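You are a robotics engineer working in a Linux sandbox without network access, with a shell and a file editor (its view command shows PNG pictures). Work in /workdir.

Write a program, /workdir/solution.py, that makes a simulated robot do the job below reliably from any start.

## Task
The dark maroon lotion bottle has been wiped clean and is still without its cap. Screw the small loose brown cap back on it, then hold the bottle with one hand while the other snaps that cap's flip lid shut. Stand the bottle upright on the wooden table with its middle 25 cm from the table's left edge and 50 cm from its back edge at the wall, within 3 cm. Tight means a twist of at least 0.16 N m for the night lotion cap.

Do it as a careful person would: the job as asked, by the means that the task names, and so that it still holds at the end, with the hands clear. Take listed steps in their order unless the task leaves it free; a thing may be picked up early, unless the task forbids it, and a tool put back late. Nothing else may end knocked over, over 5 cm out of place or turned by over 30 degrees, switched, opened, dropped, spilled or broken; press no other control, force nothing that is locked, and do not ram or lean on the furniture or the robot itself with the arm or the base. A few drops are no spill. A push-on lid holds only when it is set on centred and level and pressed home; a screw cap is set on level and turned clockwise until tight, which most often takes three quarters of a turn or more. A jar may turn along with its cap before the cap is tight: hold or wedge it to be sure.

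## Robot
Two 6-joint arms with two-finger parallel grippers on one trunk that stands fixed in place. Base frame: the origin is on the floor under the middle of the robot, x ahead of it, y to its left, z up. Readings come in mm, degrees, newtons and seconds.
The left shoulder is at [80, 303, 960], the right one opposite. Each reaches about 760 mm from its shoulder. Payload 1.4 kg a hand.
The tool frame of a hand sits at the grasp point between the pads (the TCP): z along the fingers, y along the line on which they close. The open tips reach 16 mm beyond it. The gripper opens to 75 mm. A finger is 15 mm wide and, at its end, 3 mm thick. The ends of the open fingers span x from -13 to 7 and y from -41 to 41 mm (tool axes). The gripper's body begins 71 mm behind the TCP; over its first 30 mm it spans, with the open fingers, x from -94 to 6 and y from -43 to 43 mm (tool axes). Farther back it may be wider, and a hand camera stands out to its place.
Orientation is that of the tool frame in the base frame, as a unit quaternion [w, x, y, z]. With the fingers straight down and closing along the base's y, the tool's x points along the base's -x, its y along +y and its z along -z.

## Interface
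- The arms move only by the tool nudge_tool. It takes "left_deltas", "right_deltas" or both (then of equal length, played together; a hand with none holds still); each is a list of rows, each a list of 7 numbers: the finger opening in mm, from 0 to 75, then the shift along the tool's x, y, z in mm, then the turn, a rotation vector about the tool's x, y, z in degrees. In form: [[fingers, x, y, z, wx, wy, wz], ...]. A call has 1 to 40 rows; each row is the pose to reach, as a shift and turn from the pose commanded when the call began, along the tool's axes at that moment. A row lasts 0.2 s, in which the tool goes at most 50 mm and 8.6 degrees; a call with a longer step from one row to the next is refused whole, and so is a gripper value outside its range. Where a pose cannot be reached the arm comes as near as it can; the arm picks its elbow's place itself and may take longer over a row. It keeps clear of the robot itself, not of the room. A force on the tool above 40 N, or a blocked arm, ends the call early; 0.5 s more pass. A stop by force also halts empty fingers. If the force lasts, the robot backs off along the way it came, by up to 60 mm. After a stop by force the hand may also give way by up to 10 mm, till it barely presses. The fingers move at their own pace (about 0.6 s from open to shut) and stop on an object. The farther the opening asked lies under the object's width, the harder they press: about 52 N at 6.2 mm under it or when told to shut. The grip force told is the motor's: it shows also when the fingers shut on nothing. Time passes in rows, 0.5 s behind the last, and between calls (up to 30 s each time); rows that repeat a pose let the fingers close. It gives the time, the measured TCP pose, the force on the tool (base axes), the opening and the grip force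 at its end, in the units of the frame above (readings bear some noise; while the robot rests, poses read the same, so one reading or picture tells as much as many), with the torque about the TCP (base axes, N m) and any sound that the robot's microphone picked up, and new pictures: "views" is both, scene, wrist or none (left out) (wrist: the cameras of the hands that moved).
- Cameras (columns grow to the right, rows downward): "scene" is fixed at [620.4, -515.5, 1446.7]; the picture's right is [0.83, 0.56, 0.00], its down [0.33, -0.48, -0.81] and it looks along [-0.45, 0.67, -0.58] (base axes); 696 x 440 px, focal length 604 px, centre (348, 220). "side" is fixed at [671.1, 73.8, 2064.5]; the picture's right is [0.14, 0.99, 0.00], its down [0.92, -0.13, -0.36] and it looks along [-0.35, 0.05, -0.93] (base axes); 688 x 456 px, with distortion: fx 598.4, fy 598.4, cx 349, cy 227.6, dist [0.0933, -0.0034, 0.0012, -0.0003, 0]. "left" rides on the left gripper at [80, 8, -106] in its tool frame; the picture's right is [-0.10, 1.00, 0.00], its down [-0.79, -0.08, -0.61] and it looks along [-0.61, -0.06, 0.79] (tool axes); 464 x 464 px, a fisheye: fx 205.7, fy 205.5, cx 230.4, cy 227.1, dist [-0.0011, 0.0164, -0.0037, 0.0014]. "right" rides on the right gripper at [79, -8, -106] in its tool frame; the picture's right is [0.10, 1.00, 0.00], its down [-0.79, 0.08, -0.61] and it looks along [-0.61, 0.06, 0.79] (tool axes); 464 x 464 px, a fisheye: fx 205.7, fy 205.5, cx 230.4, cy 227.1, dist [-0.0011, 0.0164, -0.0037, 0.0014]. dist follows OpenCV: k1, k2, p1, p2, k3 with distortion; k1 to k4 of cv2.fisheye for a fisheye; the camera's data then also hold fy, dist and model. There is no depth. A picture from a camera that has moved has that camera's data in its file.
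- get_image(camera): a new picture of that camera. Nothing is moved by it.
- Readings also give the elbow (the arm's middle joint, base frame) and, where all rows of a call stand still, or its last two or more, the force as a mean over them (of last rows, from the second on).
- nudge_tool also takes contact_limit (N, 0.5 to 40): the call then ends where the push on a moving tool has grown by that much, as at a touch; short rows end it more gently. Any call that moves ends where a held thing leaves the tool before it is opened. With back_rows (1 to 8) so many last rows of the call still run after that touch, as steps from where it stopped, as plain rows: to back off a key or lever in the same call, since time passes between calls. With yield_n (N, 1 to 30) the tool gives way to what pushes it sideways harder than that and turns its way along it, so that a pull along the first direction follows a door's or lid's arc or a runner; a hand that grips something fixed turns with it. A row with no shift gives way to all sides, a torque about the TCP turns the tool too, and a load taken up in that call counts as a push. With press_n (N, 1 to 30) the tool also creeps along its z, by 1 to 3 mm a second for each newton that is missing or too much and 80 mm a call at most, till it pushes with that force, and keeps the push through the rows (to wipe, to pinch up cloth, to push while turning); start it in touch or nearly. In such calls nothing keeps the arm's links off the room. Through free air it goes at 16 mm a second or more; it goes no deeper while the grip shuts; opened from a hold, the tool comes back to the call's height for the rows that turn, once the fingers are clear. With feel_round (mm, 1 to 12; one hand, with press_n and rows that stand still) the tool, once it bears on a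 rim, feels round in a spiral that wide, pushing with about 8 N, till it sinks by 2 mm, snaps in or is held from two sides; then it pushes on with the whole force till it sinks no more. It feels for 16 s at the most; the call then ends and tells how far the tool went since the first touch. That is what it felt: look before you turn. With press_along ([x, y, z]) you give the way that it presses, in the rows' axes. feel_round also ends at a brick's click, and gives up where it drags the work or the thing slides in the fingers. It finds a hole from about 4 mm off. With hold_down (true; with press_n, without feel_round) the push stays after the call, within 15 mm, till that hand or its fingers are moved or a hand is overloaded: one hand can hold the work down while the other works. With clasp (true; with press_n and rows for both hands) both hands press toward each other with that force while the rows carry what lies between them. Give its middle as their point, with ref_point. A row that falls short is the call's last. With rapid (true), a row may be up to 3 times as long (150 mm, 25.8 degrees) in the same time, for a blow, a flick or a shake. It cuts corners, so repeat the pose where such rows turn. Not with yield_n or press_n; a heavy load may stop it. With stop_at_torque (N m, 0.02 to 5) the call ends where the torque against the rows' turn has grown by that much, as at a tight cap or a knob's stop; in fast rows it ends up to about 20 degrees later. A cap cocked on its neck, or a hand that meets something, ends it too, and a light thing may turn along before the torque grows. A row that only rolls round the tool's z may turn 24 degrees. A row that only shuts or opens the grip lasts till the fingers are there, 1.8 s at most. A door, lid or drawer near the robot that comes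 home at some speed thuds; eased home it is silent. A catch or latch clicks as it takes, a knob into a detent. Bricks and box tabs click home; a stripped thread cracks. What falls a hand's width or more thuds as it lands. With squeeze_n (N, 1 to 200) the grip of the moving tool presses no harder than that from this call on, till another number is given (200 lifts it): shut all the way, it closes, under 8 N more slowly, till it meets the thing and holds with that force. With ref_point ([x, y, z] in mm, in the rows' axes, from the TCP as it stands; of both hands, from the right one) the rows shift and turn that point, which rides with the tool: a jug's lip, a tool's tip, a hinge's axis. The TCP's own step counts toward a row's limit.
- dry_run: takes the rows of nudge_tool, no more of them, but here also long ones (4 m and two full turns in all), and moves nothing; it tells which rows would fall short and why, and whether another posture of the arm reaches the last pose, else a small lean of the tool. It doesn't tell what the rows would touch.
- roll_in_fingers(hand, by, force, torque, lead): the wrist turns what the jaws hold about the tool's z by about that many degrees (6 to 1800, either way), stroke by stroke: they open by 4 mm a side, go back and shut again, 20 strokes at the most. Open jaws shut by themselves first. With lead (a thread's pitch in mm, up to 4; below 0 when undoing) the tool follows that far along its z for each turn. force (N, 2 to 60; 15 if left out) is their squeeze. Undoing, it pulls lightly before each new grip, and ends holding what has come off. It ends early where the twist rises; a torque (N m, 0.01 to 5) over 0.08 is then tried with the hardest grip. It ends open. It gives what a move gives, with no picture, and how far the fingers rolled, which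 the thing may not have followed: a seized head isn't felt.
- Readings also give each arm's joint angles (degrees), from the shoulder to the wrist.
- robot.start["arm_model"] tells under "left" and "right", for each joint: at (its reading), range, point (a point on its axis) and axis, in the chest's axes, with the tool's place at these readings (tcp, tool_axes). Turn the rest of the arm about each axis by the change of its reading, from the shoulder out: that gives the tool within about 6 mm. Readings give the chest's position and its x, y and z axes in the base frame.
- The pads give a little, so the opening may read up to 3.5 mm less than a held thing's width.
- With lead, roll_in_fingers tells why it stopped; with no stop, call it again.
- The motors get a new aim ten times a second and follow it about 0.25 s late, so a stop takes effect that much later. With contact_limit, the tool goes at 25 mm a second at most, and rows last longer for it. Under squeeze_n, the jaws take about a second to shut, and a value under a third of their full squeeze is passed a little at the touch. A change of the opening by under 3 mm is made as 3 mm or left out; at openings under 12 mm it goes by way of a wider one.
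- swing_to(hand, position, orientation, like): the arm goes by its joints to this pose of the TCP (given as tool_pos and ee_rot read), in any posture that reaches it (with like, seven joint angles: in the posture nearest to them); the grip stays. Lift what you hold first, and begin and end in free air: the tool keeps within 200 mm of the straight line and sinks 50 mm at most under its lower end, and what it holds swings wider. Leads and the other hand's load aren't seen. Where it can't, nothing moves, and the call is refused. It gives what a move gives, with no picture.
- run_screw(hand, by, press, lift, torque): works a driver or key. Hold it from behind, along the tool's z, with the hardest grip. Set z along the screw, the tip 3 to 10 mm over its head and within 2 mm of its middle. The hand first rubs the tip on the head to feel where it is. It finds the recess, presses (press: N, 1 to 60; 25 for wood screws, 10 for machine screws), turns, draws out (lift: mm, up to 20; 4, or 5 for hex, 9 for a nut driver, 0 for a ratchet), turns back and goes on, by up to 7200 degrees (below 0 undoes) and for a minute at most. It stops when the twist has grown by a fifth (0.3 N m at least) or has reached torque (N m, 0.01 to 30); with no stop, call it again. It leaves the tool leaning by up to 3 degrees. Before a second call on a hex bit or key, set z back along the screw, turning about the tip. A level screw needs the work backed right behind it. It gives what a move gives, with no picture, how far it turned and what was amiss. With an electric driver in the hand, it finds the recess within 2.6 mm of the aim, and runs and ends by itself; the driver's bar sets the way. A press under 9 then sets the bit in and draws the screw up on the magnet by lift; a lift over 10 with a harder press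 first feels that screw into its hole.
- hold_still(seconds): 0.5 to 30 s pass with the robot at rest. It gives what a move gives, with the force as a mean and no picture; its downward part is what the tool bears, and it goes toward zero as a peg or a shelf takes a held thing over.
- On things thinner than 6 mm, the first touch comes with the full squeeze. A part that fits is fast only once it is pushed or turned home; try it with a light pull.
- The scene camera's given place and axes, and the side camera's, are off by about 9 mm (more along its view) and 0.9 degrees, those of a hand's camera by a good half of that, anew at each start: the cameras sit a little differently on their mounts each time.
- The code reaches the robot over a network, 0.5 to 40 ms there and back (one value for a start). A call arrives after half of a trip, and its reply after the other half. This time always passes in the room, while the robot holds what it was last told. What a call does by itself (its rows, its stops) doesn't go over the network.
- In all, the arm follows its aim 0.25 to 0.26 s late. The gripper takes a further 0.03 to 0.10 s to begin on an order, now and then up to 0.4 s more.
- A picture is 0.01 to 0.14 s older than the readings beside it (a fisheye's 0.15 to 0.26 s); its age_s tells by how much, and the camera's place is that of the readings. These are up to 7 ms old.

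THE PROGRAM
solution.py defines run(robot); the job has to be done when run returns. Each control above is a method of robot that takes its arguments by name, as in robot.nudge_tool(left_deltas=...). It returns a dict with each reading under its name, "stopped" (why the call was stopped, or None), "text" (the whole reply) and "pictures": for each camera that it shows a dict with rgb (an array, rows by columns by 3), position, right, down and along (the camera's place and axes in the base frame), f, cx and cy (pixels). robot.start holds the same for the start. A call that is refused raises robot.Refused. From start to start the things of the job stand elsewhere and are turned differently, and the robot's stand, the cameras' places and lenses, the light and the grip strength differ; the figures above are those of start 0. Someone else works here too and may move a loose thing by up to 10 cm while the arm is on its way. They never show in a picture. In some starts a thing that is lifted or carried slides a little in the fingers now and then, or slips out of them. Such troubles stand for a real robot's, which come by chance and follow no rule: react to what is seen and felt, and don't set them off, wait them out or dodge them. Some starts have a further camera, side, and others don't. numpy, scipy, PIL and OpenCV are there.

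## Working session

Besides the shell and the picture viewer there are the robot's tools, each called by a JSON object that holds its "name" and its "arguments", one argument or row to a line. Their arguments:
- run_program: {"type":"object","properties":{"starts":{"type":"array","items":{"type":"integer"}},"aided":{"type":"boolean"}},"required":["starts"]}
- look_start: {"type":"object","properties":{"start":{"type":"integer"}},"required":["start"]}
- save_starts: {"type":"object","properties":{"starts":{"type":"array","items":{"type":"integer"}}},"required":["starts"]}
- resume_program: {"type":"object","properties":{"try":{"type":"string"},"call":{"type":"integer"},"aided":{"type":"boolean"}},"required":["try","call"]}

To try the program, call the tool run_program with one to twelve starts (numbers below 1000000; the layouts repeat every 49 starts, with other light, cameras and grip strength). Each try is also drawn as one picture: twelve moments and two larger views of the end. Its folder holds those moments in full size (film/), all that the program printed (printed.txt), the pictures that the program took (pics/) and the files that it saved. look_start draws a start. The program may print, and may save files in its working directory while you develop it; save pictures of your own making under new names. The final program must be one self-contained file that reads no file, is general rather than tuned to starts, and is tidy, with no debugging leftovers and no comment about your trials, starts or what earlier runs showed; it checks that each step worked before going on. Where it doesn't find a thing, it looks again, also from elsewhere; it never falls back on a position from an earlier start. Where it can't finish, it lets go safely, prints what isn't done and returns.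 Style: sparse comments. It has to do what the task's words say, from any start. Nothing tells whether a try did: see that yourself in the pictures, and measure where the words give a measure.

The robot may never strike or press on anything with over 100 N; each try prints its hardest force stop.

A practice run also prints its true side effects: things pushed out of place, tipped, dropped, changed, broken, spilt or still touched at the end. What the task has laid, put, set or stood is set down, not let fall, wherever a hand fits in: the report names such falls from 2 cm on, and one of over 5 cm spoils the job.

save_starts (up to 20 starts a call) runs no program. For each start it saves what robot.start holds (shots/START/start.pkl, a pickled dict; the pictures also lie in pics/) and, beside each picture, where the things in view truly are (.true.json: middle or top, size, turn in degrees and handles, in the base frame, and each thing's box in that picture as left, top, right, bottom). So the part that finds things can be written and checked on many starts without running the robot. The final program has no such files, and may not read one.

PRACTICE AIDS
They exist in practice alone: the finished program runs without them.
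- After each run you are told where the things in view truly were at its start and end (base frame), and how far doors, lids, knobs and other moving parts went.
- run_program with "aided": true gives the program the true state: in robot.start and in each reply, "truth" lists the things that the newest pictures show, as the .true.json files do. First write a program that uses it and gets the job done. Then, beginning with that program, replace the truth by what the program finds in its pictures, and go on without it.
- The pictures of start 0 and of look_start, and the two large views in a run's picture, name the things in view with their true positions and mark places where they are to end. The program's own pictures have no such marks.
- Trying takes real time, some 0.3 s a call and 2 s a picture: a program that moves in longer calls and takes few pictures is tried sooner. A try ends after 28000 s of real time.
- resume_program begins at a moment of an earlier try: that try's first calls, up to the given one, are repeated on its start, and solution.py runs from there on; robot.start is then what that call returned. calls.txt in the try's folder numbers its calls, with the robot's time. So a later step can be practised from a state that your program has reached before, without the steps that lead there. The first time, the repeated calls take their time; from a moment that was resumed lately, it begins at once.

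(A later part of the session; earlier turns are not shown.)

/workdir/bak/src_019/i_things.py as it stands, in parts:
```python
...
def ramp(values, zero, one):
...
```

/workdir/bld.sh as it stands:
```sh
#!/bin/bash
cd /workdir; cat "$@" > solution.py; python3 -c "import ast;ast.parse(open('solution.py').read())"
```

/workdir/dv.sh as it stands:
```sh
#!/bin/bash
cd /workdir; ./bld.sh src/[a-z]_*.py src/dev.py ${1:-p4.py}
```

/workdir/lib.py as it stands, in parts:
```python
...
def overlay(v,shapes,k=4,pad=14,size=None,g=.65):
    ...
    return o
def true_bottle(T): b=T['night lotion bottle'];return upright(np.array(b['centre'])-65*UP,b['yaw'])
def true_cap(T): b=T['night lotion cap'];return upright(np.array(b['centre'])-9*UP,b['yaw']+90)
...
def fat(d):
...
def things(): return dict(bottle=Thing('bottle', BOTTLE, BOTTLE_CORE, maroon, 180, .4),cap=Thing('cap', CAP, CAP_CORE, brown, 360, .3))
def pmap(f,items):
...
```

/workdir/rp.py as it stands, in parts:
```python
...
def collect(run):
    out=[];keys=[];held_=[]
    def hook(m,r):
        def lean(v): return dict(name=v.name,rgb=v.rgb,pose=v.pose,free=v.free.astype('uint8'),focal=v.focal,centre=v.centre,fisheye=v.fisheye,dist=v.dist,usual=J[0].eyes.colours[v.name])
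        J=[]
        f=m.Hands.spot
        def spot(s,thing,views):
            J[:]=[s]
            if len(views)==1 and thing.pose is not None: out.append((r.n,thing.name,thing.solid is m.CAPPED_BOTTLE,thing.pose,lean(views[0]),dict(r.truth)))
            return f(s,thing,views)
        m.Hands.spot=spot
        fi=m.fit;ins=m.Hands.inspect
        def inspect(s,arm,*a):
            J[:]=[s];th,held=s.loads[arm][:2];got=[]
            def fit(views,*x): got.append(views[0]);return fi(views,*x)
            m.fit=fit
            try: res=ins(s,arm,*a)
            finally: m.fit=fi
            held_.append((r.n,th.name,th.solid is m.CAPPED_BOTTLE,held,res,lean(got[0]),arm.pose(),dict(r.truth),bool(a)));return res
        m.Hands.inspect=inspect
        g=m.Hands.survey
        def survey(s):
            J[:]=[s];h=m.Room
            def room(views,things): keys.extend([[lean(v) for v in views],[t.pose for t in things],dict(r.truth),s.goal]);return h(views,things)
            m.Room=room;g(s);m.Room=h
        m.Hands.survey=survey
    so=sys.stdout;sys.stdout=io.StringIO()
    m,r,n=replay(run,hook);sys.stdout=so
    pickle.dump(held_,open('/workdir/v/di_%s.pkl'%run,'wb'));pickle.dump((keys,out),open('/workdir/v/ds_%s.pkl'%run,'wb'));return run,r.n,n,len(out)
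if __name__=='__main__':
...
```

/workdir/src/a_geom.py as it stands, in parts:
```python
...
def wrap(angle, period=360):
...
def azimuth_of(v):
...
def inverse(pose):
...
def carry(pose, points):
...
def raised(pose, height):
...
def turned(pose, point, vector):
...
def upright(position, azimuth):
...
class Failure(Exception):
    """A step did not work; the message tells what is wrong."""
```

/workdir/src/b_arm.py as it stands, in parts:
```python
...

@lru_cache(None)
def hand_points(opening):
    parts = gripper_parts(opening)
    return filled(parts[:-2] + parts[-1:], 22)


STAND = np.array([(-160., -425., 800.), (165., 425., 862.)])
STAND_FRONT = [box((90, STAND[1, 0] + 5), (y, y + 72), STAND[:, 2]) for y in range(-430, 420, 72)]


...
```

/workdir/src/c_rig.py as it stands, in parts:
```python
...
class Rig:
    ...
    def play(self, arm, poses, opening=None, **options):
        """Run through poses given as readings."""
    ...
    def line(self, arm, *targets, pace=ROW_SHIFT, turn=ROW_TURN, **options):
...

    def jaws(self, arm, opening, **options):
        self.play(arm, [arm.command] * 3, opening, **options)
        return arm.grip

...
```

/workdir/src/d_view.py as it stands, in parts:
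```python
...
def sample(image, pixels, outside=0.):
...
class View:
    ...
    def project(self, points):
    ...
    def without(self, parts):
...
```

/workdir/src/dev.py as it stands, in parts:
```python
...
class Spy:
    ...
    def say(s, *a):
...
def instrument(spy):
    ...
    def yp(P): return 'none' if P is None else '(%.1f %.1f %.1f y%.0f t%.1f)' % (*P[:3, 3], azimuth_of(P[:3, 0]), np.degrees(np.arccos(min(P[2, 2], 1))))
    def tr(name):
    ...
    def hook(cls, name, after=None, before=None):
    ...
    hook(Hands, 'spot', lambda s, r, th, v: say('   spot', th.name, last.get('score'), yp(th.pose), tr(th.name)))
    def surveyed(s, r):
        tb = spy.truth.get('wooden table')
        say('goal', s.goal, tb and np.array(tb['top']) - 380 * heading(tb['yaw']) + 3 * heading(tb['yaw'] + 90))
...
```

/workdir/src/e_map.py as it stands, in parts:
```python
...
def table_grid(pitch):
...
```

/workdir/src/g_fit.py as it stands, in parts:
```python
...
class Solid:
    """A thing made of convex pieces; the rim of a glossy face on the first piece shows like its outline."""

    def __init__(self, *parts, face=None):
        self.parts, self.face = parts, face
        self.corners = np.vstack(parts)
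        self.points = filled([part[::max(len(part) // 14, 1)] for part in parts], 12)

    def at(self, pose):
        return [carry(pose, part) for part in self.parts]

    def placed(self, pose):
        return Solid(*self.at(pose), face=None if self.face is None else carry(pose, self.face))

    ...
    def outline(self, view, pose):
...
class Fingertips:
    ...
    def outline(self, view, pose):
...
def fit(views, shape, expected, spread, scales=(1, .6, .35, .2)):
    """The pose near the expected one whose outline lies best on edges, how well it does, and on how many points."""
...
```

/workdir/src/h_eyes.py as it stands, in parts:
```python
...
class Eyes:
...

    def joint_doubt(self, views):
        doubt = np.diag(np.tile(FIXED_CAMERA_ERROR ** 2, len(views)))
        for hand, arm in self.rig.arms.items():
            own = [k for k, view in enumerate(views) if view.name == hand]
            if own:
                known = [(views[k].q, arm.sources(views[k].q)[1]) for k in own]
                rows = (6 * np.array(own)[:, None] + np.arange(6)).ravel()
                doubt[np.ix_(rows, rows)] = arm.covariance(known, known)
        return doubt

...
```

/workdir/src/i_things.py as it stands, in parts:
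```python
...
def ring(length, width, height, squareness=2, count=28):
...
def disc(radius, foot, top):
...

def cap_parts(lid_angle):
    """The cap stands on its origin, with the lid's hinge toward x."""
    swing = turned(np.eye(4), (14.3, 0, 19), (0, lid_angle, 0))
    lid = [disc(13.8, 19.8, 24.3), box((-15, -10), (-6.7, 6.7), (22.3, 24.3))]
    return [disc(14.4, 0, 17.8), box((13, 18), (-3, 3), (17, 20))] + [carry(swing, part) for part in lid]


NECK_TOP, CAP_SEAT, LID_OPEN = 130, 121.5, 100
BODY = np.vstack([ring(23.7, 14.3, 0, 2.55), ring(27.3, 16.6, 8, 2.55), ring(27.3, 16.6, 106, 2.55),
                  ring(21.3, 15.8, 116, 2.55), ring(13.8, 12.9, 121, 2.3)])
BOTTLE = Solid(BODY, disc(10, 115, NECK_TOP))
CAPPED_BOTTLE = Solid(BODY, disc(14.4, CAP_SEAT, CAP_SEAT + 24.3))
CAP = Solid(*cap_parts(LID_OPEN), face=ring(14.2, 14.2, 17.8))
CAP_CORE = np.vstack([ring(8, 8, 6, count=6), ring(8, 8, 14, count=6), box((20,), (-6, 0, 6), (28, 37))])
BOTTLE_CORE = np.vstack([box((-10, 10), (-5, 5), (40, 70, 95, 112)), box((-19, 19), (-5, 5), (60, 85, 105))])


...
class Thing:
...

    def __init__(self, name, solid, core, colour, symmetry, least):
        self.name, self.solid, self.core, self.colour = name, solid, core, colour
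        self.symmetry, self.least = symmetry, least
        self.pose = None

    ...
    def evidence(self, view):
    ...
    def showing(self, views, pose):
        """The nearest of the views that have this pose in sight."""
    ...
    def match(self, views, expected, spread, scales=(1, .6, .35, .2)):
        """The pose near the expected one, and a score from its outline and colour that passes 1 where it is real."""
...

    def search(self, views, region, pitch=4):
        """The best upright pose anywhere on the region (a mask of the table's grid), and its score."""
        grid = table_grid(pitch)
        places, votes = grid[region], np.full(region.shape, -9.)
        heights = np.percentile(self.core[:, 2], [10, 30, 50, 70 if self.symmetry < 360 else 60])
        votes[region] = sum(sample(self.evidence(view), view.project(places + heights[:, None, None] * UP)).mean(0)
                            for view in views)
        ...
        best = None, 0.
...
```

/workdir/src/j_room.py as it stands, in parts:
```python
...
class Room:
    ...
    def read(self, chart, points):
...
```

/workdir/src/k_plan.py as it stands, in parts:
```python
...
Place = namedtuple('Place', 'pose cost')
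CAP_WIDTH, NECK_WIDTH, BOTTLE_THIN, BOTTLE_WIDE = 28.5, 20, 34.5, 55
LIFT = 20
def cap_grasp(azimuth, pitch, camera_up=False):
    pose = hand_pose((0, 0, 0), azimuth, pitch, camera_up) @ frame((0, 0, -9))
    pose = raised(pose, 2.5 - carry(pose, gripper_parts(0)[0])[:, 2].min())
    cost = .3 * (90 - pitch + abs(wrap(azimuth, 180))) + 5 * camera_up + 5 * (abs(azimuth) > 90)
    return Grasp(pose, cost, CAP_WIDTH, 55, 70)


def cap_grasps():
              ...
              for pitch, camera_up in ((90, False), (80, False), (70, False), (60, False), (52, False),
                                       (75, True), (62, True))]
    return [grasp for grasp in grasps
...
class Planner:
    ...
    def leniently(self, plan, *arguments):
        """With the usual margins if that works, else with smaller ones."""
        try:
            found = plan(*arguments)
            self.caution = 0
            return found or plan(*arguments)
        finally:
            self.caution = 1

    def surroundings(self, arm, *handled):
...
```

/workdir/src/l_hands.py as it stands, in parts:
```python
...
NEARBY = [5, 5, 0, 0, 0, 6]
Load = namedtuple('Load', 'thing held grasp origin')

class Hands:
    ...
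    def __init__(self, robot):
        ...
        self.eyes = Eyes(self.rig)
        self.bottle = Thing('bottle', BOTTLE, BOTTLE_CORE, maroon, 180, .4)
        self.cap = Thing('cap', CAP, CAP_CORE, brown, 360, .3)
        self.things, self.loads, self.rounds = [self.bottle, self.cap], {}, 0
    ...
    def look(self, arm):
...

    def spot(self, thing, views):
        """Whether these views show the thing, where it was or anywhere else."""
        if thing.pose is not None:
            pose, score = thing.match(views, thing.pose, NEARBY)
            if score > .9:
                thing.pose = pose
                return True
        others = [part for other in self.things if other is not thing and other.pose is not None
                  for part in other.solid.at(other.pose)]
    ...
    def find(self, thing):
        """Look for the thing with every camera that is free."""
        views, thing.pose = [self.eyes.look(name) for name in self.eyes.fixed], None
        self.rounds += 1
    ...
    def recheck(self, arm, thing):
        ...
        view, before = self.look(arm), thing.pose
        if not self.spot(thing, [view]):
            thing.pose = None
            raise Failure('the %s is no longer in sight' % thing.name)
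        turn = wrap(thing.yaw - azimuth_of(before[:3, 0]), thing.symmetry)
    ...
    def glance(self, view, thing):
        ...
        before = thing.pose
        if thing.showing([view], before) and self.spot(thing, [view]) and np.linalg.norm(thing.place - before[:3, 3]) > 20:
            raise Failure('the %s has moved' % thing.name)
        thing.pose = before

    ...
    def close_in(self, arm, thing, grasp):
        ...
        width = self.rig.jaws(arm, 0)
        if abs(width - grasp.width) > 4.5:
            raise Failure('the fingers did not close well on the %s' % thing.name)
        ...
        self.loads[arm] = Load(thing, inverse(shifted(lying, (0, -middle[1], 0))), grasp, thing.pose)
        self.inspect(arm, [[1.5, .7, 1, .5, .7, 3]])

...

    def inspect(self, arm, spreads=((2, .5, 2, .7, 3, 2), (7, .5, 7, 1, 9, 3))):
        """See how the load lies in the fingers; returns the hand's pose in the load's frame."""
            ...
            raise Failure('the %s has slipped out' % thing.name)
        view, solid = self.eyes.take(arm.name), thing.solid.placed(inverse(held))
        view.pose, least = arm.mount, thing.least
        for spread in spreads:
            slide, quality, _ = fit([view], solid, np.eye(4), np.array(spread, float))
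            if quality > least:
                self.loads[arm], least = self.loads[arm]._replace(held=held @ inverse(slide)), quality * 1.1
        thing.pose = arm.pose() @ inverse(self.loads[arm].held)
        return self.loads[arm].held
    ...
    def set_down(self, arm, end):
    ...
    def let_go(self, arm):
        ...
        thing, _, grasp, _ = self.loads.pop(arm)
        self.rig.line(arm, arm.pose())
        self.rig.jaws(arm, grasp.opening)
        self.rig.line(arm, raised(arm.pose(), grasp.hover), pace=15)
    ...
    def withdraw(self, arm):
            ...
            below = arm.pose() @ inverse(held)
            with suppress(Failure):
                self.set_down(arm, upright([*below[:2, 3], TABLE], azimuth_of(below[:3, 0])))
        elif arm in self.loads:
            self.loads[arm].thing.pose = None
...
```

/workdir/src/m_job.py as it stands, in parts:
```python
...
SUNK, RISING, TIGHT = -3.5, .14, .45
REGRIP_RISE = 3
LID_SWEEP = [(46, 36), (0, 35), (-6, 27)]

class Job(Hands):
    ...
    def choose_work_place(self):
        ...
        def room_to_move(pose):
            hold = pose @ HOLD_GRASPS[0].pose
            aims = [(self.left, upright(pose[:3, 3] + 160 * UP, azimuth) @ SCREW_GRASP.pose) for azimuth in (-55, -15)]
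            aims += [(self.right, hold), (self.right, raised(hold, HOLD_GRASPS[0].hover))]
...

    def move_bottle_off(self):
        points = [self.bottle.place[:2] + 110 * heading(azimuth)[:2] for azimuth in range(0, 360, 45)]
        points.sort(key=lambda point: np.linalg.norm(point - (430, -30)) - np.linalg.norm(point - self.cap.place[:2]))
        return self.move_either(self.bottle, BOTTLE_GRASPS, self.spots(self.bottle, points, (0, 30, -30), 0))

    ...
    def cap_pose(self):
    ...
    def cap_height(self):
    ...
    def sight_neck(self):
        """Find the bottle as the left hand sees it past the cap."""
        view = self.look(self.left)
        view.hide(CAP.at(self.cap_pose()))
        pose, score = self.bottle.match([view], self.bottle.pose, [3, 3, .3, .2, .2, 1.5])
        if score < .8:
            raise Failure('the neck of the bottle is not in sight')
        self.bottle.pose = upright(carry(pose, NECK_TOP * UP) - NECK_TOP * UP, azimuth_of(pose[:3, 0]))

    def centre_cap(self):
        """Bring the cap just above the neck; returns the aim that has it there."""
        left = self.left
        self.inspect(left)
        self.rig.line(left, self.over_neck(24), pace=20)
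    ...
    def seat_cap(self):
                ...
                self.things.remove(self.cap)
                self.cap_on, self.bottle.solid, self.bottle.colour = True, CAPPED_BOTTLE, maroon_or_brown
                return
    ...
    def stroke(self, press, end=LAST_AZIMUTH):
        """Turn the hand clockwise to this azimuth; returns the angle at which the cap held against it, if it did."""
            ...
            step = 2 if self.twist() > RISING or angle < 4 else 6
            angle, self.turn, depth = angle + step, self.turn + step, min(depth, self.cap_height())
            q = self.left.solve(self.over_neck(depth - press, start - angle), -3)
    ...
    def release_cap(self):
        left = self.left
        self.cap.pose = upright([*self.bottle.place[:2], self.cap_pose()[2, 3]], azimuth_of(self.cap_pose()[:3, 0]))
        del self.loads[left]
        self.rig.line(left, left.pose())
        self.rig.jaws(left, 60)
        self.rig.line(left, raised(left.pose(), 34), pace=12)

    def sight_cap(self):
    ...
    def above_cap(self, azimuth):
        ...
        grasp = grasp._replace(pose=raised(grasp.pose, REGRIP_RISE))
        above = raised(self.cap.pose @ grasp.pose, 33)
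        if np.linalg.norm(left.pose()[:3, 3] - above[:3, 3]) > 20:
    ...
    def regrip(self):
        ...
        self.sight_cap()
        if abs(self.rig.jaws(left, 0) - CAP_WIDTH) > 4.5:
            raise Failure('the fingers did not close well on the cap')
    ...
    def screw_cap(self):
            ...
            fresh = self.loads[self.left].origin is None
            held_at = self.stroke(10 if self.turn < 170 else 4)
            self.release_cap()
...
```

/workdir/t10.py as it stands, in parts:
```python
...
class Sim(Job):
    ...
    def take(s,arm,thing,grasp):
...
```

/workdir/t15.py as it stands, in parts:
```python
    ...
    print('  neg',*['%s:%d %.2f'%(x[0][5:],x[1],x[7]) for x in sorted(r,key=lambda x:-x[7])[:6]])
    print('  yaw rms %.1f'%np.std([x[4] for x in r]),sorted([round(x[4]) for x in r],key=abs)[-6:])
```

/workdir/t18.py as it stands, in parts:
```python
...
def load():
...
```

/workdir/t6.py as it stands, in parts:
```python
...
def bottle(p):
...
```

```bash
cd /workdir && export OMP_NUM_THREADS=1 OPENBLAS_NUM_THREADS=1; rm -rf bak/src_022; cp -r src bak/src_022; cat > t23.py <<'E'
"""search from scratch in single hand views and in the survey views"""
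from lib import *
def one(f):
    keys,out=pickle.load(open(f,'rb'));res=[]
    if '132' in f: out=out[:12]
    jobs=[(n,name,capped,[d],T,pose) for n,name,capped,pose,d,T in out[::2]]
    if keys: jobs+=[(0,name,False,keys[0],keys[2],p) for name,p in zip(('bottle','cap'),keys[1])]
    for n,name,capped,ds,T,pose in jobs:
        th=things()[name];V=[fat(d) for d in ds]
        if capped: th.solid=CAPPED_BOTTLE;th.colour=maroon_or_brown
        tp=(true_cap if name=='cap' else true_bottle)(T)
        if np.linalg.norm(tp[:3,3]-pose[:3,3])>40: continue
        oth=[]
        if name=='cap' and 'night lotion bottle' in T: oth=BOTTLE.at(true_bottle(T))
        reg=np.linalg.norm(table_grid(4)-tp[:3,3],axis=-1)<300
        t0=time.time();p,s=th.search([v.without(oth) for v in V],reg)
        e=(99,99) if p is None else (np.linalg.norm((p-tp)[:2,3]),abs(wrap(azimuth_of(p[:3,0])-azimuth_of(tp[:3,0]),th.symmetry)))
        res.append([f[5:-4].replace('start',''),n,name,s,*e,time.time()-t0])
    return res
R=sum(pmap(one,sorted(f for a in sys.argv[1:] or [''] for f in glob.glob('v/ds_%s*'%a))),[])
for name in 'bottle','cap':
    r=[x for x in R if x[2]==name];bad=[x for x in r if x[4]>16 or x[5]>12]
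    print(name,len(r),'time %.2f'%np.mean([x[-1] for x in r]),'score pct',np.percentile([x[3] for x in r],[3,10,50]).round(2).tolist(),'yaw rms %.1f'%np.sqrt(np.mean([x[5]**2 for x in r if x not in bad])))
    print('  wrong',*['%s:%d s%.2f d%.0f a%.0f;'%(x[0],x[1],*x[3:6]) for x in bad])
    print('  low',*['%s:%d s%.2f;'%(x[0],x[1],x[3]) for x in r if x[3]<1 and x not in bad])
E
time python3 t23.py
```

```text
bottle 123 time 0.10 score pct [0.85, 1.07, 1.42] yaw rms 2.4
  wrong 021_101:248 s0.84 d255 a15; 021_101:254 s0.88 d256 a15; 021_101:273 s1.15 d29 a45; 021_102:94 s0.75 d18 a37; 021_103:64 s1.15 d19 a16; 021_103:86 s1.10 d18 a14; 021_103:108 s1.05 d18 a17; 021_107:65 s1.27 d68 a73; 021_7:59 s1.07 d56 a7; 021_7:65 s1.07 d270 a89; 021_7:91 s1.10 d6 a19; 022_103:65 s0.96 d14 a25; 022_106:106 s0.98 d32 a41; 022_107:65 s1.26 d70 a75; 022_111:91 s0.86 d252 a6; 022_111:117 s0.71 d42 a86; 022_125:62 s0.95 d256 a41; 022_142:59 s0.88 d75 a18; 022_142:92 s0.54 d206 a16; 022_142:111 s0.87 d47 a26;
  low
cap 87 time 0.20 score pct [1.26, 1.32, 1.62] yaw rms 2.7
  wrong 021_100:33 s1.61 d39 a173; 021_100:36 s1.79 d48 a176; 021_100:42 s1.54 d52 a175; 021_100:61 s1.32 d39 a180; 021_100:65 s1.96 d11 a72; 021_100:106 s1.73 d46 a174; 021_101:33 s1.66 d34 a175; 021_101:39 s1.58 d46 a178; 021_101:58 s1.51 d34 a179; 021_101:126 s1.76 d43 a176; 021_102:58 s1.40 d33 a176; 021_102:120 s1.65 d41 a176; 021_103:33 s1.58 d38 a177; 021_103:36 s1.84 d49 a177; 021_103:55 s1.53 d33 a180; 021_106:33 s1.29 d13 a174; 021_106:57 s0.90 d12 a31; 021_106:69 s1.23 d19 a165; 021_107:33 s1.47 d24 a174; 021_107:36 s1.70 d34 a178; 021_107:55 s1.28 d24 a177; 021_107:59 s1.78 d7 a12; 021_107:106 s1.42 d17 a173; 021_107:112 s1.68 d36 a177; 021_108:33 s1.57 d24 a179; 021_108:39 s1.48 d37 a180; 021_108:100 s1.81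 d36 a176; 021_108:106 s1.62 d42 a176; 021_7:33 s1.86 d35 a175; 021_7:39 s1.36 d46 a166; 021_7:100 s1.89 d33 a174; 022_103:33 s1.55 d39 a176; 022_103:36 s1.85 d49 a177; 022_103:55 s1.33 d41 a178; 022_103:59 s1.76 d6 a27; 022_103:100 s1.59 d49 a175; 022_106:33 s1.54 d17 a175; 022_106:36 s1.37 d23 a138; 022_106:95 s1.29 d26 a170; 022_106:112 s1.31 d35 a176; 022_106:118 s1.34 d33 a178; 022_106:143 s0.81 d15 a28; 022_107:33 s1.48 d26 a180; 022_107:36 s1.67 d35 a176; 022_107:55 s1.33 d17 a169; 022_107:100 s1.28 d25 a176; 022_107:106 s1.66 d37 a175; 022_108:33 s1.60 d25 a179; 022_108:39 s1.57 d38 a177; 022_108:100 s1.76 d35 a177; 022_111:33 s1.97 d46 a179; 022_111:59 s1.40 d26 a174; 022_111:65 s1.64 d45 a177; 022_111:134 s1.64 d39 a175; 022_125:33 s1.54 d27 a170; 022_125:36 s1.99 d35 a174; 022_125:55 s1.57 d22 a174; 022_142:33 s1.98 d43 a174; 022_142:127 s1.33 d34 a173; 022_142:133 s1.54 d45 a175;
  low
real	0m19.163s
user	0m35.173s
sys	0m0.644s
```

```bash
cd /workdir && export OMP_NUM_THREADS=1 OPENBLAS_NUM_THREADS=1; python3 - <<'E'
s=open('src/i_things.py').read()
a=s.index("    def search(self")
s=s[:a]+'''    def covered(self, views, pose):
        """How much of the thing's colour lies within its outline at this pose."""
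        parts = self.solid.at(pose)
        return max(sum(self.evidence(view)[view.without(parts).free < view.free].sum() for view in views), 0)

    def best_near(self, views, place):
        """Try each turn where it puts most of the thing on its colour."""
        views, found = self.showing(views, upright(place, 0)), []
        near = place + box(range(-48, 49, 6), range(-48, 49, 6), (0,))
        for yaw in range(0, self.symmetry, 30):
            points = near[:, None] + carry(upright((0, 0, 0), yaw), self.solid.points[::2])
            votes = sum((sample(self.evidence(view), view.project(points)).mean(1) for view in views), 0 * near[:, 0])
            found.append(self.match(views, upright(near[votes.argmax()], yaw), [5, 5, 0, 0, 0, 12], (1, .4)))
        return max(found, key=lambda item: item[1] * self.covered(views, item[0]))[0]

    def search(self, views, region, pitch=4):
        """The best upright pose anywhere on the region (a mask of the table's grid), and its score."""
        grid = table_grid(pitch)
        places, votes = grid[region], np.full(region.shape, -9.)
        heights = np.percentile(self.core[:, 2], [10, 30, 50, 70 if self.symmetry < 360 else 60])
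        votes[region] = sum(sample(self.evidence(view), view.project(places + heights[:, None, None] * UP)).mean(0)
                            for view in views)
        votes = ndimage.gaussian_filter(np.maximum(votes, -1), 1.2)
        peaks = (votes == ndimage.maximum_filter(votes, 9)) & (votes > max(.25, .3 * votes.max()))
        best = None, 0.
        for place in grid[peaks][np.argsort(-votes[peaks])[:5]]:
            pose, score = self.match(views, self.best_near(views, place), [4, 4, 0, 0, 0, 10])
            shown = max(sample(view.free, view.project(carry(pose, self.solid.points))).mean() for view in views)
            best = max(best, (pose, score * ramp(shown, .4, .8)), key=lambda found: found[1])
            if best[1] > 1.3:
                break
        return best
'''
open('src/i_things.py','w').write(s)
E
time python3 t23.py; python3 -c "
from lib import *
print(len(CAP.points),len(BOTTLE.points))"
```

```text
bottle 123 time 0.16 score pct [0.78, 1.27, 1.45] yaw rms 2.3
  wrong 021_101:248 s0.79 d217 a89; 021_101:254 s0.77 d210 a52; 021_107:65 s1.27 d70 a83; 021_107:84 s1.37 d4 a15; 021_7:65 s1.01 d77 a50; 022_106:60 s1.06 d19 a35; 022_107:65 s0.80 d121 a58; 022_107:241 s1.28 d56 a52; 022_108:263 s1.35 d27 a32; 022_111:91 s0.74 d199 a66; 022_125:62 s0.94 d321 a74; 022_142:59 s0.56 d107 a12; 022_142:92 s0.53 d210 a28;
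  low
cap 87 time 0.31 score pct [1.22, 1.4, 1.58] yaw rms 1.1
  wrong 021_100:65 s1.98 d11 a71; 021_101:62 s1.96 d3 a23; 021_102:62 s1.71 d0 a16; 021_107:59 s0.35 d170 a175; 022_103:59 s1.82 d5 a13; 022_106:143 s1.03 d8 a63; 022_107:59 s0.13 d170 a8;
  low
78 168
real	0m28.044s
user	0m51.605s
sys	0m0.846s
```

```bash
cd /workdir && export OMP_NUM_THREADS=1 OPENBLAS_NUM_THREADS=1; cat > t24.py <<'E'
from lib import *
ims=[]
for a in sys.argv[1:]:
    r,n=a.split(':');keys,out=pickle.load(open('v/ds_%s.pkl'%r.replace('_','_start'),'rb'))
    n,name,capped,pose,d,T=[o for o in out if o[0]==int(n)][0]
    th=things()[name];v=fat(d)
    if capped: th.solid=CAPPED_BOTTLE;th.colour=maroon_or_brown
    tp=(true_cap if name=='cap' else true_bottle)(T)
    p0,s0=th.match([v],pose,NEARBY)
    p,s=th.search([v],np.linalg.norm(table_grid(4)-tp[:3,3],axis=-1)<300)
    print(a,'track %.2f cov %.0f'%(s0,th.covered([v],p0)),'search %.2f cov %.0f'%(s,th.covered([v],p)),'yaw',round(azimuth_of(tp[:3,0])),round(azimuth_of(p0[:3,0])),round(azimuth_of(p[:3,0])))
    near=np.linalg.norm(p[:3,3]-p0[:3,3])<100
    ims.append(overlay(v,[(th.solid,p0)]+[(th.solid,p)]*int(near)))
ims+=[ims[0]*0]*(-len(ims)%5)
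cv2.imwrite('v/a.png',np.vstack([np.hstack(ims[i:i+5]) for i in range(0,len(ims),5)]))
E
python3 t24.py 021_101:248 021_107:65 021_107:84 021_7:65 022_106:60 022_107:241 022_108:263 022_111:91 022_125:62 022_142:59 021_100:65 021_101:62 021_107:59 022_106:143 022_107:59
```

```text
021_101:248 track 1.61 cov 11193 search 0.79 cov 2733 yaw 154 -30 65
021_107:65 track 1.67 cov 7950 search 1.27 cov 6082 yaw -148 31 -51
021_107:84 track 1.57 cov 3751 search 1.37 cov 3667 yaw 162 -19 147
021_7:65 track 1.75 cov 11079 search 1.01 cov 4502 yaw 73 76 23
022_106:60 track 1.10 cov 5147 search 1.06 cov 5104 yaw 55 55 20
022_107:241 track 1.57 cov 7178 search 1.28 cov 5426 yaw 158 -22 30
022_108:263 track 1.60 cov 7451 search 1.35 cov 6451 yaw -19 -20 13
022_111:91 track 1.63 cov 9280 search 0.74 cov 2781 yaw 140 143 26
022_125:62 track 1.52 cov 7014 search 0.94 cov 1184 yaw -24 -24 50
022_142:59 track 1.73 cov 9479 search 0.56 cov 4285 yaw 79 79 67
021_100:65 track 1.46 cov 1112 search 1.46 cov 1111 yaw -172 -174 6
021_101:62 track 1.60 cov 1587 search 1.60 cov 1587 yaw -174 4 4
021_107:59 track 1.55 cov 4680 search 1.55 cov 4674 yaw -148 34 34
022_106:143 track 0.62 cov 229 search 1.03 cov 404 yaw -131 -139 166
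022_107:59 track 1.55 cov 4650 search 1.55 cov 4652 yaw -148 34 34
```

View /workdir/v/a.png

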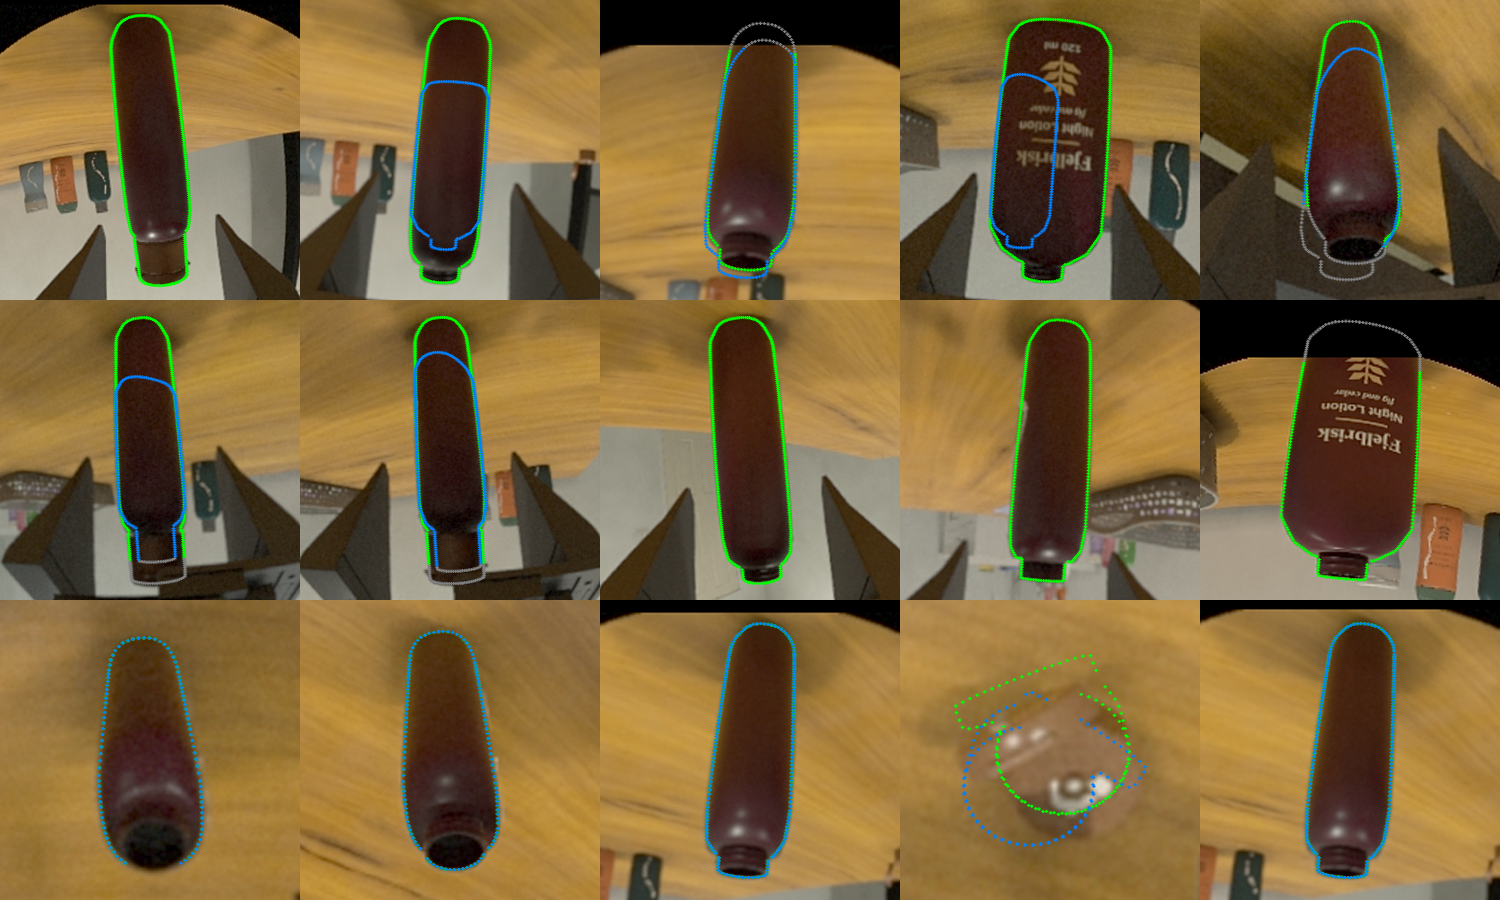

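```bash
cd /workdir && export OMP_NUM_THREADS=1 OPENBLAS_NUM_THREADS=1; python3 - <<'E'
s=open('src/i_things.py').read()
a=s.index("    def best_near(self")
s=s[:a]+'''    def votes(self, views, places, points):
        """How well these points of the thing fall on its colour at each place; a larger image counts for more."""
        return sum((sample(self.evidence(view), view.project(places[:, None] + points)).mean(1)
                    * (1 + 200 / np.linalg.norm(places - view.position, axis=1)) for view in views), 0 * places[:, 0])

    def best_near(self, views, place):
        """Try each turn at the place that suits it best."""
        views, found = self.showing(views, upright(place, 0)), []
        near = place + box(range(-48, 49, 6), range(-48, 49, 6), (0,))
        for yaw in range(0, self.symmetry, 30):
            votes = self.votes(views, near, carry(upright((0, 0, 0), yaw), self.solid.points[::2]))
            found.append(self.match(views, upright(near[votes.argmax()], yaw), [5, 5, 0, 0, 0, 12], (1, .4)))
        return max(found, key=lambda item: item[1] * self.covered(views, item[0]))[0]

    def search(self, views, region, pitch=4):
        """The best upright pose anywhere on the region (a mask of the table's grid), and its score."""
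        grid, votes = table_grid(pitch), np.full(region.shape, -1.)
        heights = np.percentile(self.core[:, 2], [10, 30, 50, 70 if self.symmetry < 360 else 60])
        votes[region] = self.votes(views, grid[region], heights[:, None] * UP)
        votes = ndimage.gaussian_filter(np.maximum(votes, -1), 1.2)
        peaks = (votes == ndimage.maximum_filter(votes, 9)) & (votes > max(.3, .3 * votes.max()))
        best = None, 0.
        for place in grid[peaks][np.argsort(-votes[peaks])[:5]]:
            pose, score = self.match(views, self.best_near(views, place), [4, 4, 0, 0, 0, 10])
            shown = max(sample(view.free, view.project(carry(pose, self.solid.points))).mean() for view in views)
            best = max(best, (pose, score * ramp(shown, .4, .8)), key=lambda found: found[1])
            if best[1] > 1.3:
                break
        return best
'''
open('src/i_things.py','w').write(s)
E
time python3 t23.py; python3 t15.py 1
```

```text
bottle 123 time 0.14 score pct [1.26, 1.33, 1.49] yaw rms 2.5
  wrong 022_106:60 s1.06 d19 a35;
  low
cap 87 time 0.33 score pct [1.22, 1.4, 1.58] yaw rms 1.1
  wrong 021_100:65 s1.98 d11 a71; 021_101:62 s1.96 d3 a23; 021_102:62 s1.70 d0 a16; 021_107:59 s0.35 d170 a175; 022_103:59 s1.82 d5 a13; 022_106:143 s1.03 d8 a63; 022_107:59 s0.13 d170 a8;
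  low
bottle 287 [1.34, 1.49, 1.63] dev [ 0.5  0.9  1.3  2.  25.5]
  low 102:243 0.89 103:261 0.95 101:241 0.98 125:239 1.07 106:60 1.10 108:237 1.12
  dev 132:214 25.5 108:226 7.2 108:215 7.1 108:248 6.3 108:237 6.0 101:245 4.3
  neg 132:399 0.87 125:246 0.77 132:192 0.72 132:525 0.71 132:474 0.65 132:117 0.62
  yaw rms 1.9 [-7, -7, -8, -9, 10, 10]
cap 126 [1.36, 1.52, 1.79] dev [ 0.3  0.6  1.2  5.7 22.7]
  low 106:95 0.15 106:155 0.53 106:143 0.62 106:112 1.08 106:118 1.20 107:39 1.21
  dev 106:143 22.7 106:155 21.5 106:112 11.7 106:118 9.8 106:95 4.4 106:109 4.4
  neg 102:117 1.27 111:81 0.74 142:39 0.70 108:33 0.51 102:123 0.40 108:33 0.38
  yaw rms 26.7 [-12, 16, 28, -170, -173, -176]
real	0m27.471s
user	0m50.052s
sys	0m0.691s
```

```bash
cd /workdir && export OMP_NUM_THREADS=1 OPENBLAS_NUM_THREADS=1; python3 - <<'E'
def sub(f,*pairs):
    s=open('src/'+f).read()
    for a,b in pairs:
        assert s.count(a)==1,(f,a,s.count(a))
        s=s.replace(a,b)
    open('src/'+f,'w').write(s)
open('ed.py','w').write('''def sub(f,*pairs):
    s=open('/workdir/src/'+f).read()
    for a,b in pairs:
        assert s.count(a)==1,(f,a,s.count(a))
        s=s.replace(a,b)
    open('/workdir/src/'+f,'w').write(s)
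''')
sub('g_fit.py',('''    """A thing made of convex pieces; the rim of a glossy face on the first piece shows like its outline."""

    def __init__(self, *parts, face=None):
        self.parts, self.face = parts, face
''','''    """Convex pieces, some points deep inside them, and the rim of a glossy face that shows like an outline."""

    def __init__(self, *parts, core=None, face=None):
        self.parts, self.core, self.face = parts, core, face
'''))
sub('i_things.py',('''def cap_parts(lid_angle):
    """The cap stands on its origin, with the lid's hinge toward x."""
    swing = turned(np.eye(4), (14.3, 0, 19), (0, lid_angle, 0))
    lid = [disc(13.8, 19.8, 24.3), box((-15, -10), (-6.7, 6.7), (22.3, 24.3))]
    return [disc(14.4, 0, 17.8), box((13, 18), (-3, 3), (17, 20))] + [carry(swing, part) for part in lid]
''','''@lru_cache(None)
def cap_solid(lid_angle):
    """The cap stands on its origin, with the lid's hinge toward x."""
    swing = turned(np.eye(4), (14.3, 0, 19), (0, lid_angle, 0))
    lid = [carry(swing, part) for part in (disc(13.8, 19.8, 24.3), box((-15, -10), (-6.7, 6.7), (22.3, 24.3)))]
    core = [ring(8, 8, 6, count=6), ring(8, 8, 14, count=6), carry(swing, box((-4.5, 4.5), (-6, 0, 6), (22,)))]
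    return Solid(disc(14.4, 0, 17.8), box((13, 18), (-3, 3), (17, 20)), *lid, core=np.vstack(core),
                 face=ring(14.2, 14.2, 17.8) if lid_angle > 60 else None)
'''),('''BOTTLE = Solid(BODY, disc(10, 115, NECK_TOP))
CAPPED_BOTTLE = Solid(BODY, disc(14.4, CAP_SEAT, CAP_SEAT + 24.3))
CAP = Solid(*cap_parts(LID_OPEN), face=ring(14.2, 14.2, 17.8))
CAP_CORE = np.vstack([ring(8, 8, 6, count=6), ring(8, 8, 14, count=6), box((20,), (-6, 0, 6), (28, 37))])
BOTTLE_CORE = np.vstack([box((-10, 10), (-5, 5), (40, 70, 95, 112)), box((-19, 19), (-5, 5), (60, 85, 105))])
''','''BODY_CORE = np.vstack([box((-10, 10), (-5, 5), (40, 70, 95, 112)), box((-19, 19), (-5, 5), (60, 85, 105))])
BOTTLE = Solid(BODY, disc(10, 115, NECK_TOP), core=BODY_CORE)
CAPPED_BOTTLE = Solid(BODY, disc(14.4, CAP_SEAT, CAP_SEAT + 24.3), core=BODY_CORE)
CAP = cap_solid(LID_OPEN)
'''),('''    def __init__(self, name, solid, core, colour, symmetry, least):
        self.name, self.solid, self.core, self.colour = name, solid, core, colour
''','''    def __init__(self, name, solid, colour, symmetry, least):
        self.name, self.solid, self.colour = name, solid, colour
'''))
s=open('src/i_things.py').read().replace('self.core','self.solid.core');open('src/i_things.py','w').write(s)
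sub('c_rig.py',('''        self.play(arm, [arm.command] * 3, opening, **options)
''','''        """Open or shut the fingers where the hand is, once no strain is left in the arm."""
        self.play(arm, [arm.read] * 2)
        self.play(arm, [arm.command] * 3, opening)
'''),("def jaws(self, arm, opening, **options)","def jaws(self, arm, opening)"))
sub('k_plan.py',("CAP_WIDTH, NECK_WIDTH, BOTTLE_THIN, BOTTLE_WIDE = 28.5,","CAP_WIDTH, NECK_WIDTH, BOTTLE_THIN, BOTTLE_WIDE = 29.4,"),
("raised(pose, 2.5 - carry","raised(pose, 3.5 - carry"),("CAP_WIDTH, 55, 70)","CAP_WIDTH, 50, 70)"),
("(75, True), (62, True))]","(75, True), (62, True), (53, True))]"),
('''        """With the usual margins if that works, else with smaller ones."""
        try:
            found = plan(*arguments)
            self.caution = 0
            return found or plan(*arguments)
''','''        """With the usual margins if that works, else with smaller ones."""
        try:
            for self.caution in 1, 0, -.4:
                found = plan(*arguments)
                if found:
                    return found
            return None
'''))
sub('l_hands.py',("BOTTLE, BOTTLE_CORE, maroon","BOTTLE, maroon"),("CAP, CAP_CORE, brown","CAP, brown"),
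('''        if not self.spot(thing, [view]):
            thing.pose = None
''','''        if not (self.track(thing, [view]) or self.spot(thing, [view] + self.eyes.overviews())):
            thing.pose = None
'''),
('''    def spot(self, thing, views):
        """Whether these views show the thing, where it was or anywhere else."""
        if thing.pose is not None:
            pose, score = thing.match(views, thing.pose, NEARBY)
            if score > .9:
                thing.pose = pose
                return True
''','''    def track(self, thing, views):
        """Whether these views show the thing about where it was."""
        pose, score = (None, 0) if thing.pose is None else thing.match(views, thing.pose, NEARBY)
        if score > .9:
            thing.pose = pose
        return score > .9

    def spot(self, thing, views):
        """Whether these views show the thing anywhere on the table."""
'''),
("views, thing.pose = [self.eyes.look(name) for name in self.eyes.fixed], None","views, thing.pose = self.eyes.overviews(), None"),
('''        if thing.showing([view], before) and self.spot(thing, [view]) and np.linalg.norm(thing.place - before[:3, 3]) > 20:
            raise Failure('the %s has moved' % thing.name)
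''','''        if (thing.showing([view], before) and not self.track(thing, [view])
                and self.spot(thing, [view] + self.eyes.overviews()) and np.linalg.norm(thing.place - before[:3, 3]) > 20):
            raise Failure('the %s has moved' % thing.name)
'''),
("if abs(width - grasp.width) > 4.5:","if abs(width / grasp.width - 1) > .1:"),
("self.inspect(arm, [[1.5, .7, 1, .5, .7, 3]])","self.inspect(arm, [(0, (1.5, .7, 1, .5, .7, 3))])"),
("spreads=((2, .5, 2, .7, 3, 2), (7, .5, 7, 1, 9, 3))):","slides=SLIDES):"),
('''        view, solid = self.eyes.take(arm.name), thing.solid.placed(inverse(held))
        view.pose, least = arm.mount, thing.least
        for spread in spreads:
            slide, quality, _ = fit([view], solid, np.eye(4), np.array(spread, float))
            if quality > least:
                self.loads[arm], least = self.loads[arm]._replace(held=held @ inverse(slide)), quality * 1.1
''','''        view, best = self.eyes.take(arm.name), -1
        view.pose = arm.mount
        for drop, spread in slides:
            lying = inverse(raised(held, drop))
            slide, quality, _ = fit([view], thing.solid.placed(lying), np.eye(4), np.array(spread, float))
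            merit = quality * thing.covered([view], slide @ lying) ** 2
            if quality > thing.least and merit > 1.1 * best:
                self.loads[arm], best = self.loads[arm]._replace(held=inverse(slide @ lying)), merit
'''),
("Load = namedtuple","SLIDES = [(0, (2, .5, 2, .7, 3, 2))] + [(drop, (6, .5, 6, 1, 8, 3)) for drop in (0, 10, 22)]\nLoad = namedtuple"),
('''        self.rig.line(arm, arm.pose())
        self.rig.jaws(arm, grasp.opening)''','''        self.rig.jaws(arm, grasp.opening)'''),
('''            with suppress(Failure):
                self.set_down(arm, upright([*below[:2, 3], TABLE], azimuth_of(below[:3, 0])))
''','''            for end in (upright([*below[:2, 3], TABLE], azimuth_of(below[:3, 0])),
                        raised(below, TABLE - carry(below, thing.solid.corners)[:, 2].min())):
                with suppress(Failure):
                    self.set_down(arm, end)
                    break
'''))
sub('h_eyes.py',('''    def joint_doubt(self''','''    def overviews(self):
        return [self.take(name) for name, pose in self.fixed.items() if pose is not None]

    def joint_doubt(self'''))
sub('m_job.py',("REGRIP_RISE = 3\n","REGRIP_RISE, ABOVE_LID = 5.5, 46\n"),
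("pose[:3, 3] + 160 * UP","pose[:3, 3] + 170 * UP"),
('''    def move_bottle_off(self):
''','''    def move_bottle_off(self):
        if np.linalg.norm(self.bottle.place - self.cap.place) > 190:
            return False
'''),
("angle, self.turn, depth = angle + step, self.turn + step, min(depth, self.cap_height())","angle, self.turn = angle + step, self.turn + step"),
('''        self.cap.pose = upright([*self.bottle.place[:2], self.cap_pose()[2, 3]], azimuth_of(self.cap_pose()[:3, 0]))
        del self.loads[left]
        self.rig.line(left, left.pose())
        self.rig.jaws(left, 60)
        self.rig.line(left, raised(left.pose(), 34), pace=12)
''','''        self.cap.pose = upright([*self.bottle.place[:2], TABLE + CAP_SEAT + 1], azimuth_of(self.cap_pose()[:3, 0]))
        del self.loads[left]
        self.rig.jaws(left, 60)
        self.rig.line(left, raised(left.pose(), ABOVE_LID + 3), pace=12)
'''),
('''        view = self.look(self.left)
        view.free = view.unmasked
        pose, score = self.cap.match([view], self.cap.pose, [2, 2, .5, 0, 0, 2.5])
        if score < .8:
            place = self.bottle.place + (CAP_SEAT + 1) * UP
            pose, score = max((self.cap.match([view], upright(place, yaw), [4, 4, 1, 0, 0, 15]) for yaw in range(0, 360, 30)),
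                              key=lambda found: found[1])
        if score < .8:
            raise Failure('the cap is not seen on the neck')
        self.cap.pose = pose
''','''        """Find the cap on the neck, with its lid at whatever angle it has."""
        view, cap, found = self.look(self.left), self.cap, []
        view.free = view.unmasked
        pose, score = cap.match([view], cap.pose, [2, 2, 0, 0, 0, 2.5])
        if score < 1:
            for cap.solid in map(cap_solid, LID_ANGLES):
                for turn in 0, -15, 15:
                    pose, score = cap.match([view], turned(cap.pose, cap.place, turn * UP), [6, 6, 0, 0, 0, 5])
                    found.append((score * cap.covered([view], pose), score, pose, cap.solid))
            _, score, pose, cap.solid = max(found, key=lambda item: item[0])
        if score < .8:
            raise Failure('the cap is not seen on the neck')
        cap.pose = pose
'''),
("LID_SWEEP = ","LID_ANGLES = LID_OPEN, 10, 40, 70, 125, 150\nLID_SWEEP = "),
("above = raised(self.cap.pose @ grasp.pose, 33)","above = raised(self.cap.pose @ grasp.pose, ABOVE_LID)"),
("if abs(self.rig.jaws(left, 0) - CAP_WIDTH) > 4.5:","if abs(self.rig.jaws(left, 0) - CAP_WIDTH) > 2:"),
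("self.stroke(10 if self.turn < 170 else 4)","self.stroke(1 if fresh else 8)"),
)
s=open('lib.py').read().replace("BOTTLE, BOTTLE_CORE,","BOTTLE,").replace("CAP, CAP_CORE,","CAP,");open('lib.py','w').write(s)
s=open('src/dev.py').read().replace("    def surveyed","    hook(Hands, 'track', lambda s, r, th, v: say('   spot=', th.name, last.get('score'), yp(th.pose), tr(th.name)))\n    def surveyed");open('src/dev.py','w').write(s)
E
cat t10.py; python3 t15.py | head -12
```

```text
from lib import *
import json
def truth(s):
    T={}
    for f in glob.glob(f'shots/{s}/pics/*.true.json'):
        for t in json.load(open(f))['things']: T[t['name']]=t
    return T
TS=[truth(s) for s in range(49)]
def rel(T,n):
    tb=T['wooden table'];F=upright(tb['top'],tb['yaw']);return carry(inverse(F),T[n]['centre'])
class FakeRoom(Room):
    def __init__(s,T):
        tb=T.get('wooden table',dict(top=[497,-330,750],yaw=-90));s.F=F=upright(tb['top'],tb['yaw']);grid=table_grid(8);uv=carry(inverse(F),grid)
        top=(uv[...,0]>-630)&(uv[...,1]>-372)&(uv[...,1]<503);tk=np.zeros(top.shape,bool)
        for n,t in T.items():
            if n=='plastic basket':
                l=carry(inverse(upright(t['centre'],t['yaw'])),grid);tk|=(np.abs(l[...,:2])<np.array(t['size'][:2])/2+5).all(-1)
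            elif 'bottle' in n and 'night' not in n: tk|=np.linalg.norm(grid[...,:2]-t['centre'][:2],axis=-1)<25
        s.bare=ndimage.distance_transform_edt(top&~tk)*8;s.distance=ndimage.distance_transform_edt(~tk)*8-12 if tk.any() else np.full(tk.shape,500.)
class Sim(Job):
    def note(s,*a): s.notes.append(' '.join(map(str,a)))
    def park(s,arm): arm.q=arm.solve(PARK[arm.name]);arm.grip=75
    def take(s,arm,thing,grasp):
        s.loads[arm]=Load(thing,grasp.pose,grasp,thing.pose);arm.grip=grasp.width;arm.q=arm.solve(thing.pose@grasp.pose,-3);z=grasp.pose[:3,2]
        s.note(thing.name[0]+arm.name[0].upper(),'p%d%s%s'%(round(np.degrees(np.arcsin(-z[2]))),'u'*int(grasp.pose[2,0]>1e-6),'w'*(grasp.width>50)))
    def bring(s,arm,end):
        thing,held=s.loads[arm][:2];thing.pose=end;arm.q=arm.solve(end@held,-3);s.note('>%d,%d,%d'%(*end[:2,3],thing.yaw))
    def withdraw(s,arm): s.loads.pop(arm,0);s.park(arm)
    def let_go(s,arm): s.loads.pop(arm)
def sim(s,rng=None):
    T=TS[s];j=Sim(Stub(pickle.load(open('shots/0/start.pkl','rb'))));j.notes=[];j.room=FakeRoom(T);j.goal=carry(j.room.F,(-380,3,0))
    j.bottle.pose=true_bottle(T);j.cap.pose=true_cap(T);j.planner=Planner(j.rig,j.room,j.things);j.park(j.left);j.park(j.right)
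    if rng:
        for k in range(99):
            th=j.things[rng.integers(2)];p=upright(th.place+rng.uniform(40,100)*heading(rng.uniform(0,360)),th.yaw+rng.uniform(-40,40))
            if j.room.margin(p[:3,3])>25 and j.room.gaps(p[:3,3][None]+60*UP)[0]>40 and all(np.linalg.norm(p[:3,3]-o.place)>70 for o in j.things if o is not th): th.pose=p;break
    j.note('C%d,%d,%d B%d,%d,%d'%(*j.cap.place[:2],j.cap.yaw,*j.bottle.place[:2],j.bottle.yaw))
    t0=time.time()
    try:
        j.choose_work_place()
        if s==0: j.note('W',j.work[:2,3],round(azimuth_of(j.work[:3,0])))
        j.ready_cap();j.hold_bottle()
        if not j.handy(j.cap.pose): j.note('NOT HANDY')
        if hasattr(j,'carry_to_goal'): j.things.remove(j.cap);j.bottle.solid=CAPPED_BOTTLE;j.carry_to_goal()
    except Failure as e: j.note('FAIL',e)
    return '%d %.0fs '%(s,time.time()-t0)+' '.join(j.notes)
if __name__=='__main__':
    import multiprocessing as mp
    seed=int(sys.argv[1]);S=[int(a) for a in sys.argv[2:]] or range(49)
    def one(s): return sim(s,np.random.default_rng(seed*100+s) if seed else None)
    with mp.Pool(2) as p:
        for l in p.imap(one,S): print(l,flush=True)
bottle 287 [1.34, 1.49, 1.63] dev [ 0.5  0.9  1.3  2.  25.5]
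  low 102:243 0.89 103:261 0.95 101:241 0.98 125:239 1.07 106:60 1.10 108:237 1.12
  dev 132:214 25.5 108:226 7.2 108:215 7.1 108:248 6.3 108:237 6.0 101:245 4.3
  neg 102:243 0.00 103:261 0.00 101:241 0.00 125:239 0.00 106:60 0.00 108:237 0.00
  yaw rms 1.9 [-7, -7, -8, -9, 10, 10]
cap 126 [1.35, 1.52, 1.79] dev [ 0.3  0.6  1.2  5.7 22.7]
  low 106:95 0.15 106:155 0.46 106:143 0.62 106:112 1.08 106:118 1.20 106:33 1.20
  dev 106:143 22.7 106:155 21.5 106:112 11.7 106:118 9.8 106:95 4.4 106:109 4.4
  neg 106:95 0.00 106:155 0.00 106:143 0.00 106:112 0.00 106:118 0.00 106:33 0.00
  yaw rms 26.7 [-12, 16, 28, -170, -173, -176]
```

```bash
cd /workdir && export OMP_NUM_THREADS=1 OPENBLAS_NUM_THREADS=1; time python3 t10.py 0 > v/p0.txt; grep -c . v/p0.txt; grep "FAIL\|NOT\|^0 \|^34 \|^13 \|^27 " v/p0.txt; time python3 t10.py 1 > v/p1.txt;  grep "FAIL\|NOT" v/p1.txt; ./dv.sh
```

```text
49
0 2s C214,143,45 B422,16,22 W [395. 100.] -20 cL p62u >430,260,-59 bL p75 >395,100,-20 bR p21u bL p75 >318,388,-20
13 1s C550,-153,90 B632,13,140 cR p70 >400,0,0 cL p90 >450,230,-59 bL p32 >395,100,160 bR p21u bL p75 >450,201,160
27 1s C420,-75,45 B633,-138,-24 cL p52 >450,230,-29 bR p45 >395,100,-20 bR p21u bL p60 >601,247,-20
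34 1s C209,209,45 B401,84,-150 cL p62u >470,260,59 bL p75 >395,100,160 bR p21u bL p75 >318,459,160
real	0m32.691s
user	1m2.194s
sys	0m0.341s

real	0m32.948s
user	1m3.163s
sys	0m0.289s
```

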